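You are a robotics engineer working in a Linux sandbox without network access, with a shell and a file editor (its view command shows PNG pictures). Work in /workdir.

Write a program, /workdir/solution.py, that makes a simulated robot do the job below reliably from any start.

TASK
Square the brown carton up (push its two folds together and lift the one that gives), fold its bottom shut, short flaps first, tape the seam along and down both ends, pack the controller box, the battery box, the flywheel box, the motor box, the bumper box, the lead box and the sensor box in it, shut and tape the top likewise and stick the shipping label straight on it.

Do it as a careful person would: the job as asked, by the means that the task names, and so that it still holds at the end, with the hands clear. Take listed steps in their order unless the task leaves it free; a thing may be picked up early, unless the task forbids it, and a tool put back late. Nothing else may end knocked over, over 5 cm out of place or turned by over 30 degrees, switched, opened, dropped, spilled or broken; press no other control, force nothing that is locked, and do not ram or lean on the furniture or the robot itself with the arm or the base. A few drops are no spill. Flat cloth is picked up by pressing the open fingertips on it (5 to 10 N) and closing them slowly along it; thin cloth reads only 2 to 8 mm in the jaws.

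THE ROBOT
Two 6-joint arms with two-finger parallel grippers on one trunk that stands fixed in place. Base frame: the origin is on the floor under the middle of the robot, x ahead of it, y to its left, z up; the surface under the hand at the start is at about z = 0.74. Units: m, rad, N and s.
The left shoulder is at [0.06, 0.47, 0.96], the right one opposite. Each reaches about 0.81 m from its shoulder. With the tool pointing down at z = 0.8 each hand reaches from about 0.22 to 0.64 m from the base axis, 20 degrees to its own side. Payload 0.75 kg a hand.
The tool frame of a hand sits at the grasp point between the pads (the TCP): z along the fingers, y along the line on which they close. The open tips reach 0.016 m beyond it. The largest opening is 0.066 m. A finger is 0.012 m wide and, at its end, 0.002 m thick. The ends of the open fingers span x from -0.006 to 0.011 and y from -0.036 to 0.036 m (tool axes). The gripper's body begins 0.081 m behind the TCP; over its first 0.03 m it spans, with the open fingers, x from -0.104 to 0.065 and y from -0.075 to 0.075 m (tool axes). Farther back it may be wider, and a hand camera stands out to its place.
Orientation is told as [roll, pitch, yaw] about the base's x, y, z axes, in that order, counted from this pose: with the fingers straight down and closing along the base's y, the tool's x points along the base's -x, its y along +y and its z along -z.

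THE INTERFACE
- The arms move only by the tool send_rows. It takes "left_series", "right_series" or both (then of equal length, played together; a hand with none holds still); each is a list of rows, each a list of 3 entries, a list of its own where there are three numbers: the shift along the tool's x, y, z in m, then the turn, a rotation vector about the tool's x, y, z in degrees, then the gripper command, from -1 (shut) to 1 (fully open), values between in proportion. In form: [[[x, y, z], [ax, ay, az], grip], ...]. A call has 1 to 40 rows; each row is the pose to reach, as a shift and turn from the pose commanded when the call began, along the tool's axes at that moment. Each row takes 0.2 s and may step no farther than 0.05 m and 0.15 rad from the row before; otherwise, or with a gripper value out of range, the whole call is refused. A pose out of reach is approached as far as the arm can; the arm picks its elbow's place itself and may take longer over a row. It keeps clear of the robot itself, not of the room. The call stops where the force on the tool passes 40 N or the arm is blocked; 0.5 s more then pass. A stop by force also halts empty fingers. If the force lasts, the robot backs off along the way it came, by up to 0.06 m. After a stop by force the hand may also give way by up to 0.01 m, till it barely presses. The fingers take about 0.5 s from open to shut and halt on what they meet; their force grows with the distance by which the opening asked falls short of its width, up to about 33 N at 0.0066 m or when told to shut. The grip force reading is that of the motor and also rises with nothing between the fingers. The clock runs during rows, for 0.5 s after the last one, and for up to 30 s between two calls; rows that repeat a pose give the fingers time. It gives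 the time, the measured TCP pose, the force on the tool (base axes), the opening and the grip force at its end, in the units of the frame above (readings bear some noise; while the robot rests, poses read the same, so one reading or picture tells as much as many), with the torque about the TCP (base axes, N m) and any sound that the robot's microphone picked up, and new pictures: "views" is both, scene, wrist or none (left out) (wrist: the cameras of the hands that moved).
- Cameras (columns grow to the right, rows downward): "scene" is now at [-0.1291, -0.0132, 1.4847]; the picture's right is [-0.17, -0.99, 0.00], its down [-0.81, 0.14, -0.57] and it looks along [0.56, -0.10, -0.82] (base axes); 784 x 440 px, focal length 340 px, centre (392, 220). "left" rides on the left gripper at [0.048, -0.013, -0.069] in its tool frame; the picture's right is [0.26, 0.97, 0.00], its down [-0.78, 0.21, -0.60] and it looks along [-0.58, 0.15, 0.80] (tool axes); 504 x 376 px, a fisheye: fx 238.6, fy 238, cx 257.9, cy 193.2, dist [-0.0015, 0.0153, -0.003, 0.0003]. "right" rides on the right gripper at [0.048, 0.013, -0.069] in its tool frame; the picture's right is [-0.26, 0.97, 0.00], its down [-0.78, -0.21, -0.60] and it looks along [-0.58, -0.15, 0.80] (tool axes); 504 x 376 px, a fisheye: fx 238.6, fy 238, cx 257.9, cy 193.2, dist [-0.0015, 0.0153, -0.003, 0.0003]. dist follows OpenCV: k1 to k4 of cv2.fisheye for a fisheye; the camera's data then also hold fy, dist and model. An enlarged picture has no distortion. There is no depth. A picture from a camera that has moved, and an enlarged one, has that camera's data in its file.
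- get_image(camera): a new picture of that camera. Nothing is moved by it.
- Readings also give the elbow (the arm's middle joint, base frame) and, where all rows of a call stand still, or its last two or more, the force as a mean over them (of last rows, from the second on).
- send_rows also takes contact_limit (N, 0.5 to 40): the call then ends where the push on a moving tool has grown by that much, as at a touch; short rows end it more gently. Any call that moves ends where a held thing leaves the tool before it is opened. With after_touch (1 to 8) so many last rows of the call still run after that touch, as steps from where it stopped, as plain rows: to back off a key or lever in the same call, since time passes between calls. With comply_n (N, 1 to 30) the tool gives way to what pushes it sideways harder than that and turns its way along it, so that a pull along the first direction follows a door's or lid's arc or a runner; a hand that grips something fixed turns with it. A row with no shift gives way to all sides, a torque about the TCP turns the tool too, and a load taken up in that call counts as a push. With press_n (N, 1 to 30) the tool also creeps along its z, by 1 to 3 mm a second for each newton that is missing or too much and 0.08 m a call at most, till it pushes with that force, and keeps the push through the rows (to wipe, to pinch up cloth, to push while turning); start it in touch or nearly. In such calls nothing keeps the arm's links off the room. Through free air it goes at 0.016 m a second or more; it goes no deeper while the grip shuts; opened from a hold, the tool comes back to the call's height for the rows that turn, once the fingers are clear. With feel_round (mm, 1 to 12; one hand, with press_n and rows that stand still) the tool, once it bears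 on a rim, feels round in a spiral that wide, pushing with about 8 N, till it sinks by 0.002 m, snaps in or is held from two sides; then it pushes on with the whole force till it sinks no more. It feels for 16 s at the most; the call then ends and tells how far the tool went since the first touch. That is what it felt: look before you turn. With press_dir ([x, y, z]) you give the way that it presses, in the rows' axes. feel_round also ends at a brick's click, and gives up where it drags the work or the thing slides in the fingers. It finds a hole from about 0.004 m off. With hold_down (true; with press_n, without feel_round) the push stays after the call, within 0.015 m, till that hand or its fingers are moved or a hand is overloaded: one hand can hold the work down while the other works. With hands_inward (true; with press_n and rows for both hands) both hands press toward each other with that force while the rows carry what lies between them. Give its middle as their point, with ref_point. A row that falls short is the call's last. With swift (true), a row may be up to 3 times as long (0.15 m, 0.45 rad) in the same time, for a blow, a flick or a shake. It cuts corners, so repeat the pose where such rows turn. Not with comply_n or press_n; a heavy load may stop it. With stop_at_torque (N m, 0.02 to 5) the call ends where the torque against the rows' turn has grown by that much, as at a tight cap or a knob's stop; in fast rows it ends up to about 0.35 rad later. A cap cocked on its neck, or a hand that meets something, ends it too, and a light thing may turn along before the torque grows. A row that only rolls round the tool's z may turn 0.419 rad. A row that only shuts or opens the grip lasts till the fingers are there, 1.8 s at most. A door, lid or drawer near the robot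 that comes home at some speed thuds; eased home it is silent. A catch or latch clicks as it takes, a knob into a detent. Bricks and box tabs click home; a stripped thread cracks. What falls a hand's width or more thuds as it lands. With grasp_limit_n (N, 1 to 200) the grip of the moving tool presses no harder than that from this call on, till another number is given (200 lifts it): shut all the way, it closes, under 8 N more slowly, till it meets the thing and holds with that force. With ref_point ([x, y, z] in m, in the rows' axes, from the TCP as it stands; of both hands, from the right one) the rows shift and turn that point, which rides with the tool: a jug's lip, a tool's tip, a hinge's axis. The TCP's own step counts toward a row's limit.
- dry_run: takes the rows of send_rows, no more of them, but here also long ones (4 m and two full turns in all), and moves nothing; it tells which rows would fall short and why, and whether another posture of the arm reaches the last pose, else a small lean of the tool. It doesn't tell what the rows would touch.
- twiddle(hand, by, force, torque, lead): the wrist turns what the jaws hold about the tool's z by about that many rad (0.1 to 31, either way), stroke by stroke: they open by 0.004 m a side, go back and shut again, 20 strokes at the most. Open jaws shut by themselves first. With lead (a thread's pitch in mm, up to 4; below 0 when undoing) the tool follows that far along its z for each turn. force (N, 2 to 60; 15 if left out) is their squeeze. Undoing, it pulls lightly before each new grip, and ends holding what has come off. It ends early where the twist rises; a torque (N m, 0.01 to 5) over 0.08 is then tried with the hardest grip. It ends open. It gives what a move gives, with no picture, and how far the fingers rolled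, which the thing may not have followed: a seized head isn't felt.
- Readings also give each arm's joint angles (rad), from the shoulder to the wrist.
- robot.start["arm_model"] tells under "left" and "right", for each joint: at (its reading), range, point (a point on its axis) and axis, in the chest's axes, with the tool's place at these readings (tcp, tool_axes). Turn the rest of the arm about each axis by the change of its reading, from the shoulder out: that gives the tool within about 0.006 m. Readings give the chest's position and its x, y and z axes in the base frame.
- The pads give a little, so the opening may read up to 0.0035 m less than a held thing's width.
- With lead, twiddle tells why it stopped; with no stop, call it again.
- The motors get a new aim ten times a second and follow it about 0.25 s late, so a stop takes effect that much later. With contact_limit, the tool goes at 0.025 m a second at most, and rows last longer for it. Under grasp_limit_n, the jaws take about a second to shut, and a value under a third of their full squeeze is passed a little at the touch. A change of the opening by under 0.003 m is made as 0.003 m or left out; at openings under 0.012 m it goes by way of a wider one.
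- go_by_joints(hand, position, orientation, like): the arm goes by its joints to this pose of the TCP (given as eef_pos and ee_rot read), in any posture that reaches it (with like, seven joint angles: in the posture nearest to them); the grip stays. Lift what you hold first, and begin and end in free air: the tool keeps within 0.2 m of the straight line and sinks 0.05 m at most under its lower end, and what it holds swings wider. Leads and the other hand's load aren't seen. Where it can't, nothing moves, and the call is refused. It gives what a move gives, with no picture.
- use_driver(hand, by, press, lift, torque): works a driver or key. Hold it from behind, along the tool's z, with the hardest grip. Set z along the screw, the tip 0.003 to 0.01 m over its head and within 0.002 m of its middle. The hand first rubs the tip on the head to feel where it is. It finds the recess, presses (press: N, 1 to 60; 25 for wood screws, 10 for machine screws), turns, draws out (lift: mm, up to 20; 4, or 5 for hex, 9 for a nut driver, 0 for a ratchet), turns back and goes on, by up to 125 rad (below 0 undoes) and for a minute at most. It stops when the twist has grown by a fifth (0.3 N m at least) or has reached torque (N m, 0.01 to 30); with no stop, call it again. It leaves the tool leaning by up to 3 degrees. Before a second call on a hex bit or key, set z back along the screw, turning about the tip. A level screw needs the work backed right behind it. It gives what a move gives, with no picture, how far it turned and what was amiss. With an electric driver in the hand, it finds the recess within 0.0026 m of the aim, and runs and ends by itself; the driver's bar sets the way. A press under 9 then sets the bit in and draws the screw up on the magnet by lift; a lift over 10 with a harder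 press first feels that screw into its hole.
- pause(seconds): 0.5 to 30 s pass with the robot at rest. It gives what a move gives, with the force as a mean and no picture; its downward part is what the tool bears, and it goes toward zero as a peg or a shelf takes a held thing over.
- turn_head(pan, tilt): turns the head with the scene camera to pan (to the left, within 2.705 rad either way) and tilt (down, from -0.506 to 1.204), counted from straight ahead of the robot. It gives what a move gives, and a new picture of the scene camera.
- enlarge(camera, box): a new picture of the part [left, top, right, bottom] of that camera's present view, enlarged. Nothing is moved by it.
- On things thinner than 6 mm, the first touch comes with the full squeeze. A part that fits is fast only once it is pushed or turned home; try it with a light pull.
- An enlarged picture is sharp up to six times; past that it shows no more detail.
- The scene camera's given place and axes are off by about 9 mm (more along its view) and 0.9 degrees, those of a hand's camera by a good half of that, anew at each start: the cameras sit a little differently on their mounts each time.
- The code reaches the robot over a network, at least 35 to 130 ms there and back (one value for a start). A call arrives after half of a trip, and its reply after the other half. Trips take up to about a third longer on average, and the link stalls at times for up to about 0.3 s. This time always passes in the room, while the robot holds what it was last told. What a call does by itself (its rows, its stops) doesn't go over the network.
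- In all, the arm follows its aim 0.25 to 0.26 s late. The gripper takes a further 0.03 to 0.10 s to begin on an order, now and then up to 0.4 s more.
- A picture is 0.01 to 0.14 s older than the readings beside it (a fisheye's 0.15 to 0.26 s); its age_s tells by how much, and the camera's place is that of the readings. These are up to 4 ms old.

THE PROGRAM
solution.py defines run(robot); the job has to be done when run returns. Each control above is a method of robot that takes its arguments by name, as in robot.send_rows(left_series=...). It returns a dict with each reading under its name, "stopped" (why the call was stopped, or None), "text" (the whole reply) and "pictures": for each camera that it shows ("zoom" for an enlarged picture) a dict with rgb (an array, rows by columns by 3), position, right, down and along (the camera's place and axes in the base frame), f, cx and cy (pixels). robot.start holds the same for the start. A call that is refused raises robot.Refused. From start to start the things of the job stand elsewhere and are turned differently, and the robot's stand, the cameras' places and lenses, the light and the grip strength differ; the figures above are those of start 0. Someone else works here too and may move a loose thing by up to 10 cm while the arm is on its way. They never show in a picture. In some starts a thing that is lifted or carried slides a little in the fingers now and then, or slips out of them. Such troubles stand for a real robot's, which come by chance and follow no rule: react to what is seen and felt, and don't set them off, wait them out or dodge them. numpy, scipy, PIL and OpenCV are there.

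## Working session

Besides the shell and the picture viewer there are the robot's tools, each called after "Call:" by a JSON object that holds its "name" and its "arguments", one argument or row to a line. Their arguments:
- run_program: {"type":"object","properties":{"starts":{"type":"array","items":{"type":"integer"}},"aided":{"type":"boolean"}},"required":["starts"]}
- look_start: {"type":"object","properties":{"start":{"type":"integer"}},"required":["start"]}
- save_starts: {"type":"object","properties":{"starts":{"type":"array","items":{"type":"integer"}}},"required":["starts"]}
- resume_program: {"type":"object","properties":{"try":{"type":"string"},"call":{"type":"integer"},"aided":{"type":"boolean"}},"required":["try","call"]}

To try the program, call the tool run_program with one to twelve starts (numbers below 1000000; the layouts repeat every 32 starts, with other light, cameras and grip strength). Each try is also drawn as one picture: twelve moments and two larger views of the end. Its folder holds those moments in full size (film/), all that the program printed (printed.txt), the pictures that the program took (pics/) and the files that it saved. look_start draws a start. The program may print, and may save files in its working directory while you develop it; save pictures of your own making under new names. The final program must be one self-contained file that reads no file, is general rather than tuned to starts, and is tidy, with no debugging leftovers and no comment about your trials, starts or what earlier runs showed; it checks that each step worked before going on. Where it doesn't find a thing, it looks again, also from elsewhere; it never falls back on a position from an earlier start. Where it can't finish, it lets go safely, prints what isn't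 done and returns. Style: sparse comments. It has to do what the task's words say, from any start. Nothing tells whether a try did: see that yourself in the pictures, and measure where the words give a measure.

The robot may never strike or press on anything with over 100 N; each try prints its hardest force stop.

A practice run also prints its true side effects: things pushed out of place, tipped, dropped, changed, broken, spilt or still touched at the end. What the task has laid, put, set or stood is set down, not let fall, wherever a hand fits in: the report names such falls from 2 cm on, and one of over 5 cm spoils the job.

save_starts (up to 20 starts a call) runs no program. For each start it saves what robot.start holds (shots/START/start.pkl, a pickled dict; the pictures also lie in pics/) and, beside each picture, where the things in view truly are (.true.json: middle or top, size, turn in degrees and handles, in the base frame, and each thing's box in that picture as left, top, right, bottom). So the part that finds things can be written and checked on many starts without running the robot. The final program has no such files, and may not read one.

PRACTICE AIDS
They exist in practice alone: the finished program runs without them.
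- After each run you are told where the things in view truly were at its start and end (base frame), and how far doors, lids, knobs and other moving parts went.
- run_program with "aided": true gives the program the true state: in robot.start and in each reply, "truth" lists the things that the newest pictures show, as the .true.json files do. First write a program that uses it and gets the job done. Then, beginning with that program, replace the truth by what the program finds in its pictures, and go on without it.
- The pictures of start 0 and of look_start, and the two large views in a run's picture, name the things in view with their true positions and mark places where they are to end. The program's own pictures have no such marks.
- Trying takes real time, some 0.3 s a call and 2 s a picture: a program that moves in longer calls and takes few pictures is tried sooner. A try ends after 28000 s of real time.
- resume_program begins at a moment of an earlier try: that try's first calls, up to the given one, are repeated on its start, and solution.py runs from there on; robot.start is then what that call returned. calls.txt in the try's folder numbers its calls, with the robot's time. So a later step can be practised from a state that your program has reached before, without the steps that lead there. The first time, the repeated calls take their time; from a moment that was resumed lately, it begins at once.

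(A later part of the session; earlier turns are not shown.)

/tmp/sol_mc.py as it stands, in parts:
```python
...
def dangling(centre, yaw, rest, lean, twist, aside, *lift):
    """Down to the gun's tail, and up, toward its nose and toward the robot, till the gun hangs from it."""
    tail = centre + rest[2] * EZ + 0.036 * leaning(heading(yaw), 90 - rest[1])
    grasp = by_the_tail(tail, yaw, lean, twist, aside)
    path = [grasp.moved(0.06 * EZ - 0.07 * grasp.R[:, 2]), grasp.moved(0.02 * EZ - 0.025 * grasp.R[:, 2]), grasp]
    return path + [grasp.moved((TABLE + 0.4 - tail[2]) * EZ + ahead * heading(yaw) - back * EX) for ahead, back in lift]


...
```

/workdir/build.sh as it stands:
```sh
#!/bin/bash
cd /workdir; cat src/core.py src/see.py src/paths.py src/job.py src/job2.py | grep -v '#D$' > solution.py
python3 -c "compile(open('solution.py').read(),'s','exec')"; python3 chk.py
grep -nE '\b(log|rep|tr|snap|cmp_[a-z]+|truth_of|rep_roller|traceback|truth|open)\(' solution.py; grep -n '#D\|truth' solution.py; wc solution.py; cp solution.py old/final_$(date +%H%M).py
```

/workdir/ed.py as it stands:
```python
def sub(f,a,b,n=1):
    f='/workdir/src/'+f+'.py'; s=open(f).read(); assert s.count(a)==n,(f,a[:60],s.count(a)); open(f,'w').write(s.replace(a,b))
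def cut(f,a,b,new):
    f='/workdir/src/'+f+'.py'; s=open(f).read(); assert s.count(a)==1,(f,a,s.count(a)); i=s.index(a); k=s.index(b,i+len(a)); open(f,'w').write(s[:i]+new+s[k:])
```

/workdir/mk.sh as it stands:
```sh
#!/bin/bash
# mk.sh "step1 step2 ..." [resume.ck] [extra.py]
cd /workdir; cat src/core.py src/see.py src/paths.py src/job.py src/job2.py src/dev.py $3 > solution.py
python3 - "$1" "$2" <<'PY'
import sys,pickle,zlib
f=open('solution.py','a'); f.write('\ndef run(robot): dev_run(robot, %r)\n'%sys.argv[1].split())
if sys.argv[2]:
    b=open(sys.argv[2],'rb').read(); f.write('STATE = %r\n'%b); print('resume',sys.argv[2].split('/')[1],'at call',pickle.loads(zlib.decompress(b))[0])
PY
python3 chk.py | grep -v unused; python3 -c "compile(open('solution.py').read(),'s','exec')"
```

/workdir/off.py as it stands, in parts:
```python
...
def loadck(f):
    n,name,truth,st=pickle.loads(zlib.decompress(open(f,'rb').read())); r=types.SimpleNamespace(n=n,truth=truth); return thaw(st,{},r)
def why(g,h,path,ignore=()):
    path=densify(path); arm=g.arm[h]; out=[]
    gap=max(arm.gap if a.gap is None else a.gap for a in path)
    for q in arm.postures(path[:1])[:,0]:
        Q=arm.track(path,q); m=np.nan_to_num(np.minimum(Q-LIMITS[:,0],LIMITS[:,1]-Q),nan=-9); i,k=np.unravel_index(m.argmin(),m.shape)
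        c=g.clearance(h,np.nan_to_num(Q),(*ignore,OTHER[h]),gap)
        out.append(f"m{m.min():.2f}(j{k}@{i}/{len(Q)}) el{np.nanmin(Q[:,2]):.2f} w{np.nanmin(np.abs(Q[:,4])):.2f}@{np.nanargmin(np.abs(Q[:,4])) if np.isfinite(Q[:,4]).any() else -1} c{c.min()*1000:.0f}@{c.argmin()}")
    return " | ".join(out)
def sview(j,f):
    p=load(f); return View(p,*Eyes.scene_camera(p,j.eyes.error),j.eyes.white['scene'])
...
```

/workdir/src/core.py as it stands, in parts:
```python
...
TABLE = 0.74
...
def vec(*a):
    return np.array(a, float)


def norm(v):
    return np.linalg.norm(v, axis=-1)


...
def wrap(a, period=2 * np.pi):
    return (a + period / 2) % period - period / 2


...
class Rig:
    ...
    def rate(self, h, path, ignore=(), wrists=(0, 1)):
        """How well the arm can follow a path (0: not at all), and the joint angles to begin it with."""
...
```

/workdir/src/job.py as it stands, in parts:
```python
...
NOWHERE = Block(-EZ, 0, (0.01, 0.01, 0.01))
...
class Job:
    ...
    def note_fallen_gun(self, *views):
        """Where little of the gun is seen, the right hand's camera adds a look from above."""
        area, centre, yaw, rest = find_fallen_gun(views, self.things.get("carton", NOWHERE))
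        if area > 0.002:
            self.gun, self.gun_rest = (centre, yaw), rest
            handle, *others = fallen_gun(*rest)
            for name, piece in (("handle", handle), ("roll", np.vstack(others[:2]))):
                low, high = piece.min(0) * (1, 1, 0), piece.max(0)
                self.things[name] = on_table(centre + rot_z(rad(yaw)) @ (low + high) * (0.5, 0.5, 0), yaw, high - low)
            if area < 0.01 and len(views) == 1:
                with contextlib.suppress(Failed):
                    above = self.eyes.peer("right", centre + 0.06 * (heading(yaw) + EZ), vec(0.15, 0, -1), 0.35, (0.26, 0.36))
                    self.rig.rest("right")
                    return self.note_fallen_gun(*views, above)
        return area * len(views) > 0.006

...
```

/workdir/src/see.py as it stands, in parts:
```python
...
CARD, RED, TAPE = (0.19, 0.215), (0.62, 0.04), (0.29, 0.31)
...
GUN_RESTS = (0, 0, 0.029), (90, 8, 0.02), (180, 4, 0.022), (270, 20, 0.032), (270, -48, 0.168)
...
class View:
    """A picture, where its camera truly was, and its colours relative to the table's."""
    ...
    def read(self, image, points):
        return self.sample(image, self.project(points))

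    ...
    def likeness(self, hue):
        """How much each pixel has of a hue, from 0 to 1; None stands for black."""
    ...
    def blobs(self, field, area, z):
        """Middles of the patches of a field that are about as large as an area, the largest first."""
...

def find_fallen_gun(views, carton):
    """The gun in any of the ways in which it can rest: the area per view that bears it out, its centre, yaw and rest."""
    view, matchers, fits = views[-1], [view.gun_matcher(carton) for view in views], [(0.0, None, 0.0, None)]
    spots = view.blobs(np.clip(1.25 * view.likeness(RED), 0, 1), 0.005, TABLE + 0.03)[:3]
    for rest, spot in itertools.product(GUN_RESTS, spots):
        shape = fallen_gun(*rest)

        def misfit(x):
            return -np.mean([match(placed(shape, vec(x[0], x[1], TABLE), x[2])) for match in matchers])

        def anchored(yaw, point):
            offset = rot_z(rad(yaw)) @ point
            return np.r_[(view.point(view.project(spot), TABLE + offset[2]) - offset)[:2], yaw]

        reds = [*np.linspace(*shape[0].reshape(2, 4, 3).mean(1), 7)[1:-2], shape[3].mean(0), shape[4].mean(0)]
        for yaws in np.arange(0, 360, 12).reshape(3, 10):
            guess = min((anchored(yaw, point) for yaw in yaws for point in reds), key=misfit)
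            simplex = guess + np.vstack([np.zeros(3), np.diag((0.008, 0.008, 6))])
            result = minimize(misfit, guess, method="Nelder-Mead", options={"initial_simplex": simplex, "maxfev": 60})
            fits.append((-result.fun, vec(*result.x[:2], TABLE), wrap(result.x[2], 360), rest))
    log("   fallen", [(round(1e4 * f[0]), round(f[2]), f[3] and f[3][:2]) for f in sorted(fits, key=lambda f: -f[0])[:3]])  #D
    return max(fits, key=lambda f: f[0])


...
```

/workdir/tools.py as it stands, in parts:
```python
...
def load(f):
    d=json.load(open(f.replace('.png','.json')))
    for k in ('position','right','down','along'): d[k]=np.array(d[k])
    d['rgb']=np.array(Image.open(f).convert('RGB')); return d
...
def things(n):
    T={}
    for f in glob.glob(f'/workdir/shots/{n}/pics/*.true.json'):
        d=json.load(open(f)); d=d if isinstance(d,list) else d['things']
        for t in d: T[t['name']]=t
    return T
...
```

```bash
cd /workdir && cat > /tmp/t2.py <<'E'
exec(open('off.py').read())
j=loadck('runs/152_start137/tape_bottom1.ck'); g=j.rig
print({k:(np.round(b.centre,2) if hasattr(b,'centre') else b) for k,b in j.things.items()}, j.edges, j.gun_home)
gun=(vec(0.652,-0.283,TABLE),-159); rest=[r for r in GUN_RESTS if r[0]==270][0]
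j.things.pop('roll',None); j.things.pop('handle',None)
for lean in range(-60,61,10):
  for tw in (0,180):
    for aside in (0,-28,28):
      p=dangling(*gun,rest,lean,tw,aside)
      s=g.rate('right',p,("handle","table","leaflet"))[0]
      print(lean,tw,aside,round(s,2),why(g,'right',p,("handle","table","leaflet")))
E
python3 /tmp/t2.py | head -90
```

```text
{'deck': array([-0.31,  0.  ,  0.42]), 'mast': array([-0.17,  0.  ,  1.2 ]), 'controller': array([0.51, 0.5 , 0.75]), 'battery': array([0.39, 0.36, 0.76]), 'flywheel': array([0.52, 0.35, 0.75]), 'motor': array([0.41, 0.51, 0.76]), 'bumper': array([0.3 , 0.57, 0.75]), 'lead': array([0.45, 0.42, 0.75]), 'sensor': array([0.28, 0.43, 0.75]), 'leaflet': array([0.92, 0.  , 0.9 ]), 'feeder': array([ 0.72, -0.18,  0.78]), 'carton': array([ 0.4 , -0.09,  0.84]), 'handle': array([ 0.37, -0.32,  0.76]), 'roll': array([ 0.52, -0.34,  0.77])} (np.float64(0.22000000000000006), np.float64(0.6500000000000004)) (array([ 0.367, -0.327,  0.74 ]), np.float64(-11.82034631537156))
-60 0 0 0.0 m0.17(j3@4/6) el1.45 w0.31@0 c-24@5 | m0.09(j5@4/6) el1.45 w0.27@0 c-24@5
-60 0 -28 0.0 m0.22(j1@5/6) el1.41 w0.52@5 c-20@5 | m0.22(j1@5/6) el1.41 w0.48@5 c-20@5
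-60 0 28 0.0 m0.24(j1@5/6) el1.44 w0.47@5 c-22@5 | m0.24(j1@5/6) el1.44 w0.43@5 c-22@5
-60 180 0 0.0 m0.09(j5@4/6) el1.45 w0.31@0 c-23@5 | m0.26(j1@5/6) el1.45 w0.27@0 c-23@5
-60 180 -28 0.0 m0.22(j1@5/6) el1.41 w0.52@5 c-21@5 | m0.22(j1@5/6) el1.41 w0.48@5 c-21@5
-60 180 28 0.0 m0.24(j1@5/6) el1.44 w0.47@5 c-19@5 | m0.24(j1@5/6) el1.44 w0.43@5 c-19@5
-50 0 0 0.0 m0.28(j1@5/6) el1.36 w0.07@5 c-25@5 | m0.28(j1@5/6) el1.36 w0.03@5 c-25@5
-50 0 -28 0.0 m0.23(j1@5/6) el1.30 w0.48@5 c-20@5 | m0.23(j1@5/6) el1.30 w0.44@5 c-20@5
-50 0 28 0.0 m0.25(j1@5/6) el1.35 w0.38@5 c-24@5 | m0.25(j1@5/6) el1.35 w0.34@5 c-24@5
-50 180 0 0.0 m0.28(j1@5/6) el1.36 w0.07@5 c-23@5 | m0.28(j1@5/6) el1.36 w0.03@5 c-23@5
-50 180 -28 0.0 m0.23(j1@5/6) el1.30 w0.48@5 c-21@5 | m0.23(j1@5/6) el1.30 w0.44@5 c-21@5
-50 180 28 0.0 m0.25(j1@5/6) el1.35 w0.38@5 c-21@5 | m0.25(j1@5/6) el1.35 w0.34@5 c-21@5
-40 0 0 0.0 m0.05(j5@0/6) el1.22 w0.31@5 c-27@5 | m-0.03(j3@0/6) el1.22 w0.27@5 c-27@5
-40 0 -28 0.0 m0.19(j1@5/6) el1.14 w0.60@5 c-20@5 | m0.19(j1@5/6) el1.14 w0.56@5 c-20@5
-40 0 28 0.0 m0.22(j1@5/6) el1.20 w0.49@5 c-25@5 | m0.22(j1@5/6) el1.20 w0.45@5 c-25@5
-40 180 0 0.0 m0.27(j1@5/6) el1.22 w0.31@5 c-24@5 | m-0.03(j3@0/6) el1.22 w0.27@5 c-24@5
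-40 180 -28 0.0 m0.19(j1@5/6) el1.14 w0.60@5 c-21@5 | m0.19(j1@5/6) el1.14 w0.56@5 c-21@5
-40 180 28 0.0 m0.22(j1@5/6) el1.20 w0.49@5 c-23@5 | m0.22(j1@5/6) el1.20 w0.45@5 c-23@5
-30 0 0 0.0 m-0.02(j5@0/6) el1.00 w0.63@5 c-28@5 | m-0.10(j3@0/6) el1.00 w0.59@5 c-28@5
-30 0 -28 0.0 m0.11(j1@5/6) el0.89 w0.84@5 c-21@5 | m0.11(j1@5/6) el0.89 w0.80@5 c-21@5
-30 0 28 0.0 m0.15(j1@5/6) el0.98 w0.73@5 c-26@5 | m0.15(j1@5/6) el0.98 w0.70@5 c-26@5
-30 180 0 0.0 m0.20(j1@5/6) el1.00 w0.63@5 c-26@5 | m-0.10(j3@0/6) el1.00 w0.59@5 c-26@5
-30 180 -28 0.0 m0.11(j1@5/6) el0.89 w0.84@5 c-21@5 | m0.11(j1@5/6) el0.89 w0.80@5 c-21@5
-30 180 28 0.0 m0.15(j1@5/6) el0.98 w0.73@5 c-25@5 | m0.15(j1@5/6) el0.98 w0.70@5 c-25@5
-20 0 0 0.0 m-0.04(j5@0/6) el0.66 w1.01@5 c-31@5 | m-0.13(j3@0/6) el0.66 w0.97@5 c-31@5
-20 0 -28 0.0 m-0.11(j1@5/6) el0.39 w1.22@4 c-21@5 | m-0.11(j1@5/6) el0.39 w1.18@4 c-21@5
-20 0 28 0.0 m0.00(j1@5/6) el0.62 w1.07@5 c-28@5 | m0.00(j1@5/6) el0.62 w1.03@5 c-28@5
-20 180 0 0.0 m0.06(j1@5/6) el0.66 w1.01@5 c-27@5 | m-0.13(j3@0/6) el0.66 w0.97@5 c-27@5
-20 180 -28 0.0 m-0.11(j1@5/6) el0.39 w1.22@4 c-21@5 | m-0.11(j1@5/6) el0.39 w1.18@4 c-21@5
-20 180 28 0.0 m0.00(j1@5/6) el0.62 w1.07@5 c-26@5 | m0.00(j1@5/6) el0.62 w1.03@5 c-26@5
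-10 0 0 0.0 m-9.00(j1@0/6) elnan wnan@-1 c313@5 | m-9.00(j1@0/6) elnan wnan@-1 c313@5
-10 0 -28 0.0 m-9.00(j1@0/6) elnan wnan@-1 c313@5 | m-9.00(j1@0/6) elnan wnan@-1 c313@5
-10 0 28 0.0 m-9.00(j1@0/6) elnan wnan@-1 c313@0 | m-9.00(j1@0/6) elnan wnan@-1 c313@0
-10 180 0 0.0 m-9.00(j1@0/6) elnan wnan@-1 c313@5 | m-9.00(j1@0/6) elnan wnan@-1 c313@5
-10 180 -28 0.0 m-9.00(j1@0/6) elnan wnan@-1 c313@5 | m-9.00(j1@0/6) elnan wnan@-1 c313@5
-10 180 28 0.0 m-9.00(j1@0/6) elnan wnan@-1 c313@0 | m-9.00(j1@0/6) elnan wnan@-1 c313@0
0 0 0 0.0 m-9.00(j1@0/6) elnan wnan@-1 c313@0 | m-9.00(j1@0/6) elnan wnan@-1 c313@0
0 0 -28 0.0 m-9.00(j1@0/6) elnan wnan@-1 c313@5 | m-9.00(j1@0/6) elnan wnan@-1 c313@5
0 0 28 0.0 m-9.00(j1@0/6) elnan wnan@-1 c313@0 | m-9.00(j1@0/6) elnan wnan@-1 c313@0
0 180 0 0.0 m-9.00(j1@0/6) elnan wnan@-1 c313@0 | m-9.00(j1@0/6) elnan wnan@-1 c313@0
0 180 -28 0.0 m-9.00(j1@0/6) elnan wnan@-1 c313@5 | m-9.00(j1@0/6) elnan wnan@-1 c313@5
0 180 28 0.0 m-9.00(j1@0/6) elnan wnan@-1 c313@0 | m-9.00(j1@0/6) elnan wnan@-1 c313@0
10 0 0 0.0 m-9.00(j1@0/6) elnan wnan@-1 c313@0 | m-9.00(j1@0/6) elnan wnan@-1 c313@0
10 0 -28 0.0 m-9.00(j1@0/6) elnan wnan@-1 c313@5 | m-9.00(j1@0/6) elnan wnan@-1 c313@5
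10 0 28 0.0 m-9.00(j1@0/6) elnan wnan@-1 c313@0 | m-9.00(j1@0/6) elnan wnan@-1 c313@0
10 180 0 0.0 m-9.00(j1@0/6) elnan wnan@-1 c313@0 | m-9.00(j1@0/6) elnan wnan@-1 c313@0
10 180 -28 0.0 m-9.00(j1@0/6) elnan wnan@-1 c313@5 | m-9.00(j1@0/6) elnan wnan@-1 c313@5
10 180 28 0.0 m-9.00(j1@0/6) elnan wnan@-1 c313@0 | m-9.00(j1@0/6) elnan wnan@-1 c313@0
20 0 0 0.0 m-9.00(j1@0/6) elnan wnan@-1 c313@0 | m-9.00(j1@0/6) elnan wnan@-1 c313@0
20 0 -28 0.0 m-9.00(j1@0/6) elnan wnan@-1 c313@5 | m-9.00(j1@0/6) elnan wnan@-1 c313@5
20 0 28 0.0 m-9.00(j1@0/6) elnan wnan@-1 c313@0 | m-9.00(j1@0/6) elnan wnan@-1 c313@0
20 180 0 0.0 m-9.00(j1@0/6) elnan wnan@-1 c313@0 | m-9.00(j1@0/6) elnan wnan@-1 c313@0
20 180 -28 0.0 m-9.00(j1@0/6) elnan wnan@-1 c313@5 | m-9.00(j1@0/6) elnan wnan@-1 c313@5
20 180 28 0.0 m-9.00(j1@0/6) elnan wnan@-1 c313@0 | m-9.00(j1@0/6) elnan wnan@-1 c313@0
30 0 0 0.0 m-9.00(j1@0/6) elnan wnan@-1 c313@0 | m-9.00(j1@0/6) elnan wnan@-1 c313@0
30 0 -28 0.0 m-9.00(j1@0/6) elnan wnan@-1 c313@5 | m-9.00(j1@0/6) elnan wnan@-1 c313@5
30 0 28 0.0 m-9.00(j1@0/6) elnan wnan@-1 c313@0 | m-9.00(j1@0/6) elnan wnan@-1 c313@0
30 180 0 0.0 m-9.00(j1@0/6) elnan wnan@-1 c313@0 | m-9.00(j1@0/6) elnan wnan@-1 c313@0
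30 180 -28 0.0 m-9.00(j1@0/6) elnan wnan@-1 c313@5 | m-9.00(j1@0/6) elnan wnan@-1 c313@5
30 180 28 0.0 m-9.00(j1@0/6) elnan wnan@-1 c313@0 | m-9.00(j1@0/6) elnan wnan@-1 c313@0
40 0 0 0.0 m-9.00(j1@0/6) elnan wnan@-1 c313@0 | m-9.00(j1@0/6) elnan wnan@-1 c313@0
40 0 -28 0.0 m-9.00(j1@0/6) elnan wnan@-1 c313@5 | m-9.00(j1@0/6) elnan wnan@-1 c313@5
40 0 28 0.0 m-9.00(j1@0/6) elnan wnan@-1 c313@0 | m-9.00(j1@0/6) elnan wnan@-1 c313@0
40 180 0 0.0 m-9.00(j1@0/6) elnan wnan@-1 c313@0 | m-9.00(j1@0/6) elnan wnan@-1 c313@0
40 180 -28 0.0 m-9.00(j1@0/6) elnan wnan@-1 c313@5 | m-9.00(j1@0/6) elnan wnan@-1 c313@5
40 180 28 0.0 m-9.00(j1@0/6) elnan wnan@-1 c313@0 | m-9.00(j1@0/6) elnan wnan@-1 c313@0
50 0 0 0.0 m-9.00(j1@0/6) elnan wnan@-1 c313@0 | m-9.00(j1@0/6) elnan wnan@-1 c313@0
50 0 -28 0.0 m-9.00(j1@0/6) elnan wnan@-1 c313@5 | m-9.00(j1@0/6) elnan wnan@-1 c313@5
50 0 28 0.0 m-9.00(j1@0/6) elnan wnan@-1 c313@0 | m-9.00(j1@0/6) elnan wnan@-1 c313@0
50 180 0 0.0 m-9.00(j1@0/6) elnan wnan@-1 c313@0 | m-9.00(j1@0/6) elnan wnan@-1 c313@0
50 180 -28 0.0 m-9.00(j1@0/6) elnan wnan@-1 c313@5 | m-9.00(j1@0/6) elnan wnan@-1 c313@5
50 180 28 0.0 m-9.00(j1@0/6) elnan wnan@-1 c313@0 | m-9.00(j1@0/6) elnan wnan@-1 c313@0
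60 0 0 0.0 m-9.00(j1@0/6) elnan wnan@-1 c313@0 | m-9.00(j1@0/6) elnan wnan@-1 c313@0
60 0 -28 0.0 m-9.00(j1@0/6) elnan wnan@-1 c313@5 | m-9.00(j1@0/6) elnan wnan@-1 c313@5
60 0 28 0.0 m-9.00(j1@0/6) elnan wnan@-1 c313@0 | m-9.00(j1@0/6) elnan wnan@-1 c313@0
60 180 0 0.0 m-9.00(j1@0/6) elnan wnan@-1 c313@0 | m-9.00(j1@0/6) elnan wnan@-1 c313@0
60 180 -28 0.0 m-9.00(j1@0/6) elnan wnan@-1 c313@5 | m-9.00(j1@0/6) elnan wnan@-1 c313@5
60 180 28 0.0 m-9.00(j1@0/6) elnan wnan@-1 c313@0 | m-9.00(j1@0/6) elnan wnan@-1 c313@0<string>:12: RuntimeWarning: All-NaN slice encountered
```

View /workdir/runs/152_start137/film/11_884s.png

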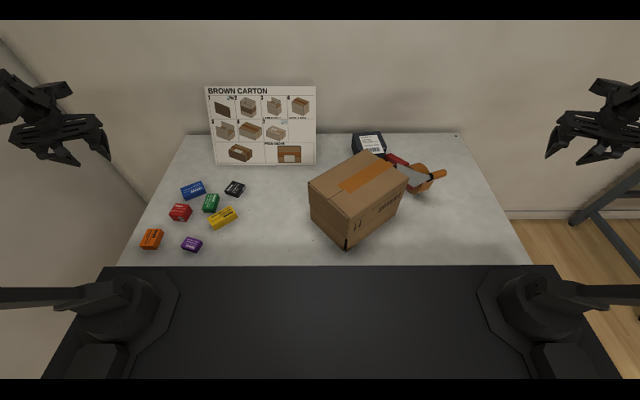

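```bash
cd /workdir && python3 - <<'E'
from ed import *
sub('see',"""            fits.append((-result.fun, vec(*result.x[:2], TABLE), wrap(result.x[2], 360), rest))
""","""            if norm(result.x[:2] - guess[:2]) < 0.05:
                fits.append((-result.fun, vec(*result.x[:2], TABLE), wrap(result.x[2], 360), rest))
""")
sub('see',"""def find_fallen_gun(views, carton):""","""def find_fallen_gun(views, carton, near=None):""")
sub('see',"""    spots = view.blobs(np.clip(1.25 * view.likeness(RED), 0, 1), 0.005, TABLE + 0.03)[:3]
    for rest, spot in itertools.product(GUN_RESTS, spots):""","""    spots = view.blobs(np.clip(1.25 * view.likeness(RED), 0, 1), 0.005, TABLE + 0.03)
    for rest, spot in itertools.product(GUN_RESTS, [spot for spot in spots if near is None or norm(spot - near) < 0.25][:3]):""")
sub('job',"""find_fallen_gun(views, self.things.get("carton", NOWHERE))""","""find_fallen_gun(views, self.things.get("carton", NOWHERE), self.gun[0] if views[1:] else None)""")
E
sed -n '/def hand(/,+8p;/def scene(/,+22p' src/see.py; ls runs/152_start140/pics | grep png | tr '\n' ' ' | cut -c700-1400;  grep -c . runs/152_start140/calls.txt; sed -n 352,358p runs/152_start140/calls.txt
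```

```text
    def scene(self, points=None):
        """A new picture of the scene camera, enlarged on these points."""
        if points is None:
            picture = self.rig.robot.get_image(camera="scene")["pictures"]["scene"]
        else:
            pixels = View(self.whole, *self.scene_camera(self.whole, self.error), self.white["scene"]).project(points)
            size = vec(*self.whole["rgb"].shape[1::-1])
            half = size * np.clip((np.ptp(pixels, axis=0) / size).max(), 1 / 5, 1) / 2
            middle = np.clip((pixels.min(0) + pixels.max(0)) / 2, half, size - half)
            box = [int(k) for k in (*(middle - half), *(middle + half))]
            picture = self.rig.robot.enlarge(camera="scene", box=box)["pictures"]["zoom"]
        return View(picture, *self.scene_camera(picture, self.error), self.white["scene"], self.brink)

    def hand(self, h):
    def hand(self, h):
        rig, arm = self.rig, self.rig.arm[h]
        rig, arm = self.rig, self.rig.arm[h]
        rig.play({h: [(arm.want, arm.gap, arm.push)]}, views="wrist")
        rig.play({h: [(arm.want, arm.gap, arm.push)]}, views="wrist")
        camera = self.hand_camera(h, rig.joints(h), arm.offset, arm.base, arm.mount)
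        camera = self.hand_camera(h, rig.joints(h), arm.offset, arm.base, arm.mount)
        return View(rig.last["pictures"][h], *camera, self.white.get(h))
        return View(rig.last["pictures"][h], *camera, self.white.get(h))


    def postures(self, h, target, direction, spread, distances):
    def postures(self, h, target, direction, spread, distances):
        """Easy postures in free air from which a hand's camera looks at the target in about that direction."""
        """Easy postures in free air from which a hand's camera looks at the target in about that direction."""
        rig, (place, axes), poses = self.rig, self.rig.arm[h].eye, []
        rig, (place, axes), poses = self.rig, self.rig.arm[h].eye, []
        for *off, roll, far in rig.random.uniform((-1, -1, -1, 0, distances[0]), (1, 1, 1, 2 * np.pi, distances[1]), (1500, 5)):
.png 280_zoom.png 283_zoom.png 293_zoom.png 294_zoom.png 299_zoom.png 319_zoom.png 320_zoom.png 324_zoom.png 370_zoom.png 373_zoom.png 374_zoom.png 376_right.png 378_zoom.png 379_zoom.png 383_zoom.png 394_zoom.png 399_zoom.png 401_right.png 406_zoom.png 408_right.png 420_zoom.png 424_zoom.png 428_zoom.png 432_zoom.png 433_zoom.png 437_zoom.png 454_zoom.png 457_zoom.png 458_zoom.png 462_zoom.png 471_zoom.png 477_zoom.png 489_zoom.png 493_zoom.png 498_zoom.png 502_zoom.png 503_zoom.png 507_zoom.png 524_zoom.png 525_zoom.png 526_zoom.png 527_zoom.png 532_zoom.png 543_zoom.png 548_zoom.png 557_zoom.png 562_zoom.png 566_zoom.png 570_zoom.png 571_zoom.png 575_zoom.png 591_zoom.png 592_zoom.png 593_
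672
352 767.2 s go_by_joints
353 769.0 s go_by_joints
354 769.1 s enlarge
355 772.1 s send_rows
356 773.0 s send_rows
357 774.6 s send_rows
358 778.2 s send_rows
```

View /workdir/runs/152_start140/pics/376_right.png

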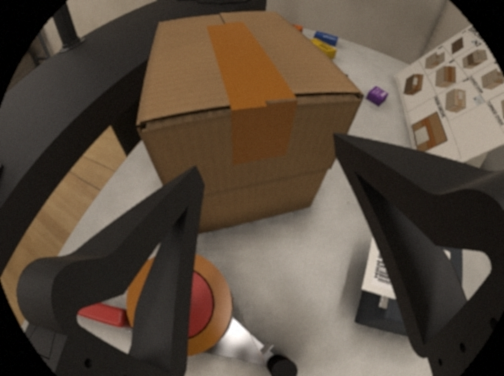

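```bash
cd /workdir && cat > /tmp/t3.py <<'E'
exec(open('off.py').read())
log=print
j=loadck('runs/152_start140/tape_bottom1.ck')
v=sview(j,'runs/152_start140/pics/374_zoom.png')
p=load('runs/152_start140/pics/376_right.png')
w=View(p,np.array(p['position']),np.array([p['right'],p['down'],p['along']]).T,j.eyes.white.get('right'))
blk=j.things['carton']
r=find_fallen_gun([v],blk); print(r)
print(w.blobs(np.clip(1.25 * w.likeness(RED), 0, 1), 0.005, TABLE + 0.03))
print(find_fallen_gun([v,w],blk,r[1]))
E
./mk.sh "$(cat ALL)" >/dev/null; python3 /tmp/t3.py
```

```text
   fallen [(161, 22, (0, 0)), (161, 22, (0, 0)), (100, -167, (0, 0))]
(np.float64(0.016130584498133916), array([ 0.347, -0.44 ,  0.74 ]), np.float64(21.50079925786676), (0, 0, 0.029))
[array([ 0.475, -0.363,  0.77 ]), array([ 0.382, -0.433,  0.77 ])]
   fallen [(78, 22, (0, 0)), (41, 150, (0, 0)), (25, -83, (0, 0))]
(np.float64(0.007825461717383854), array([ 0.348, -0.441,  0.74 ]), np.float64(21.752711810198605), (0, 0, 0.029))
```

```bash
cd /workdir && sed -i 's/374_zoom/399_zoom/; s/376_right/401_right/' /tmp/t3.py && python3 /tmp/t3.py
```

```text
   fallen [(78, -49, (180, 4)), (78, -50, (180, 4)), (0, 0, None)]
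(np.float64(0.00781101702149219), array([ 0.474, -0.478,  0.74 ]), np.float64(-49.37772492962131), (180, 4, 0.022))
[array([ 0.461, -0.467,  0.77 ]), array([ 0.525, -0.601,  0.77 ])]
   fallen [(56, -49, (180, 4)), (56, -50, (180, 4)), (0, 0, None)]
(np.float64(0.005638686309498387), array([ 0.47 , -0.474,  0.74 ]), np.float64(-49.231151384134535), (180, 4, 0.022))
```

View /workdir/runs/152_start140/pics/401_right.png

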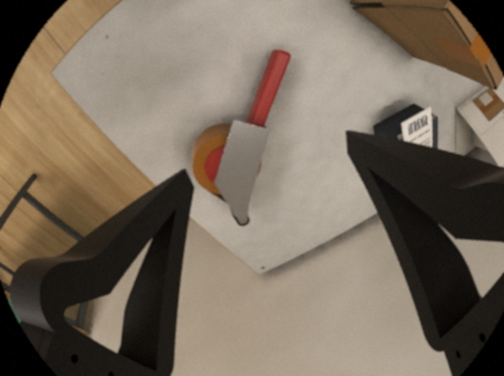

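```bash
cd /workdir && ./build.sh; cp solution.py old/final_0955.py; rm -rf old/src_153; cp -r src old/src_153; wc -l solution.py
```

```text
undefined self top
905:            logs = np.log([self.read(self.rgb[..., k], points[:, None] + patch).mean(1) for k in range(3)]).T
  2703  17038 141211 solution.py
2703 solution.py
```

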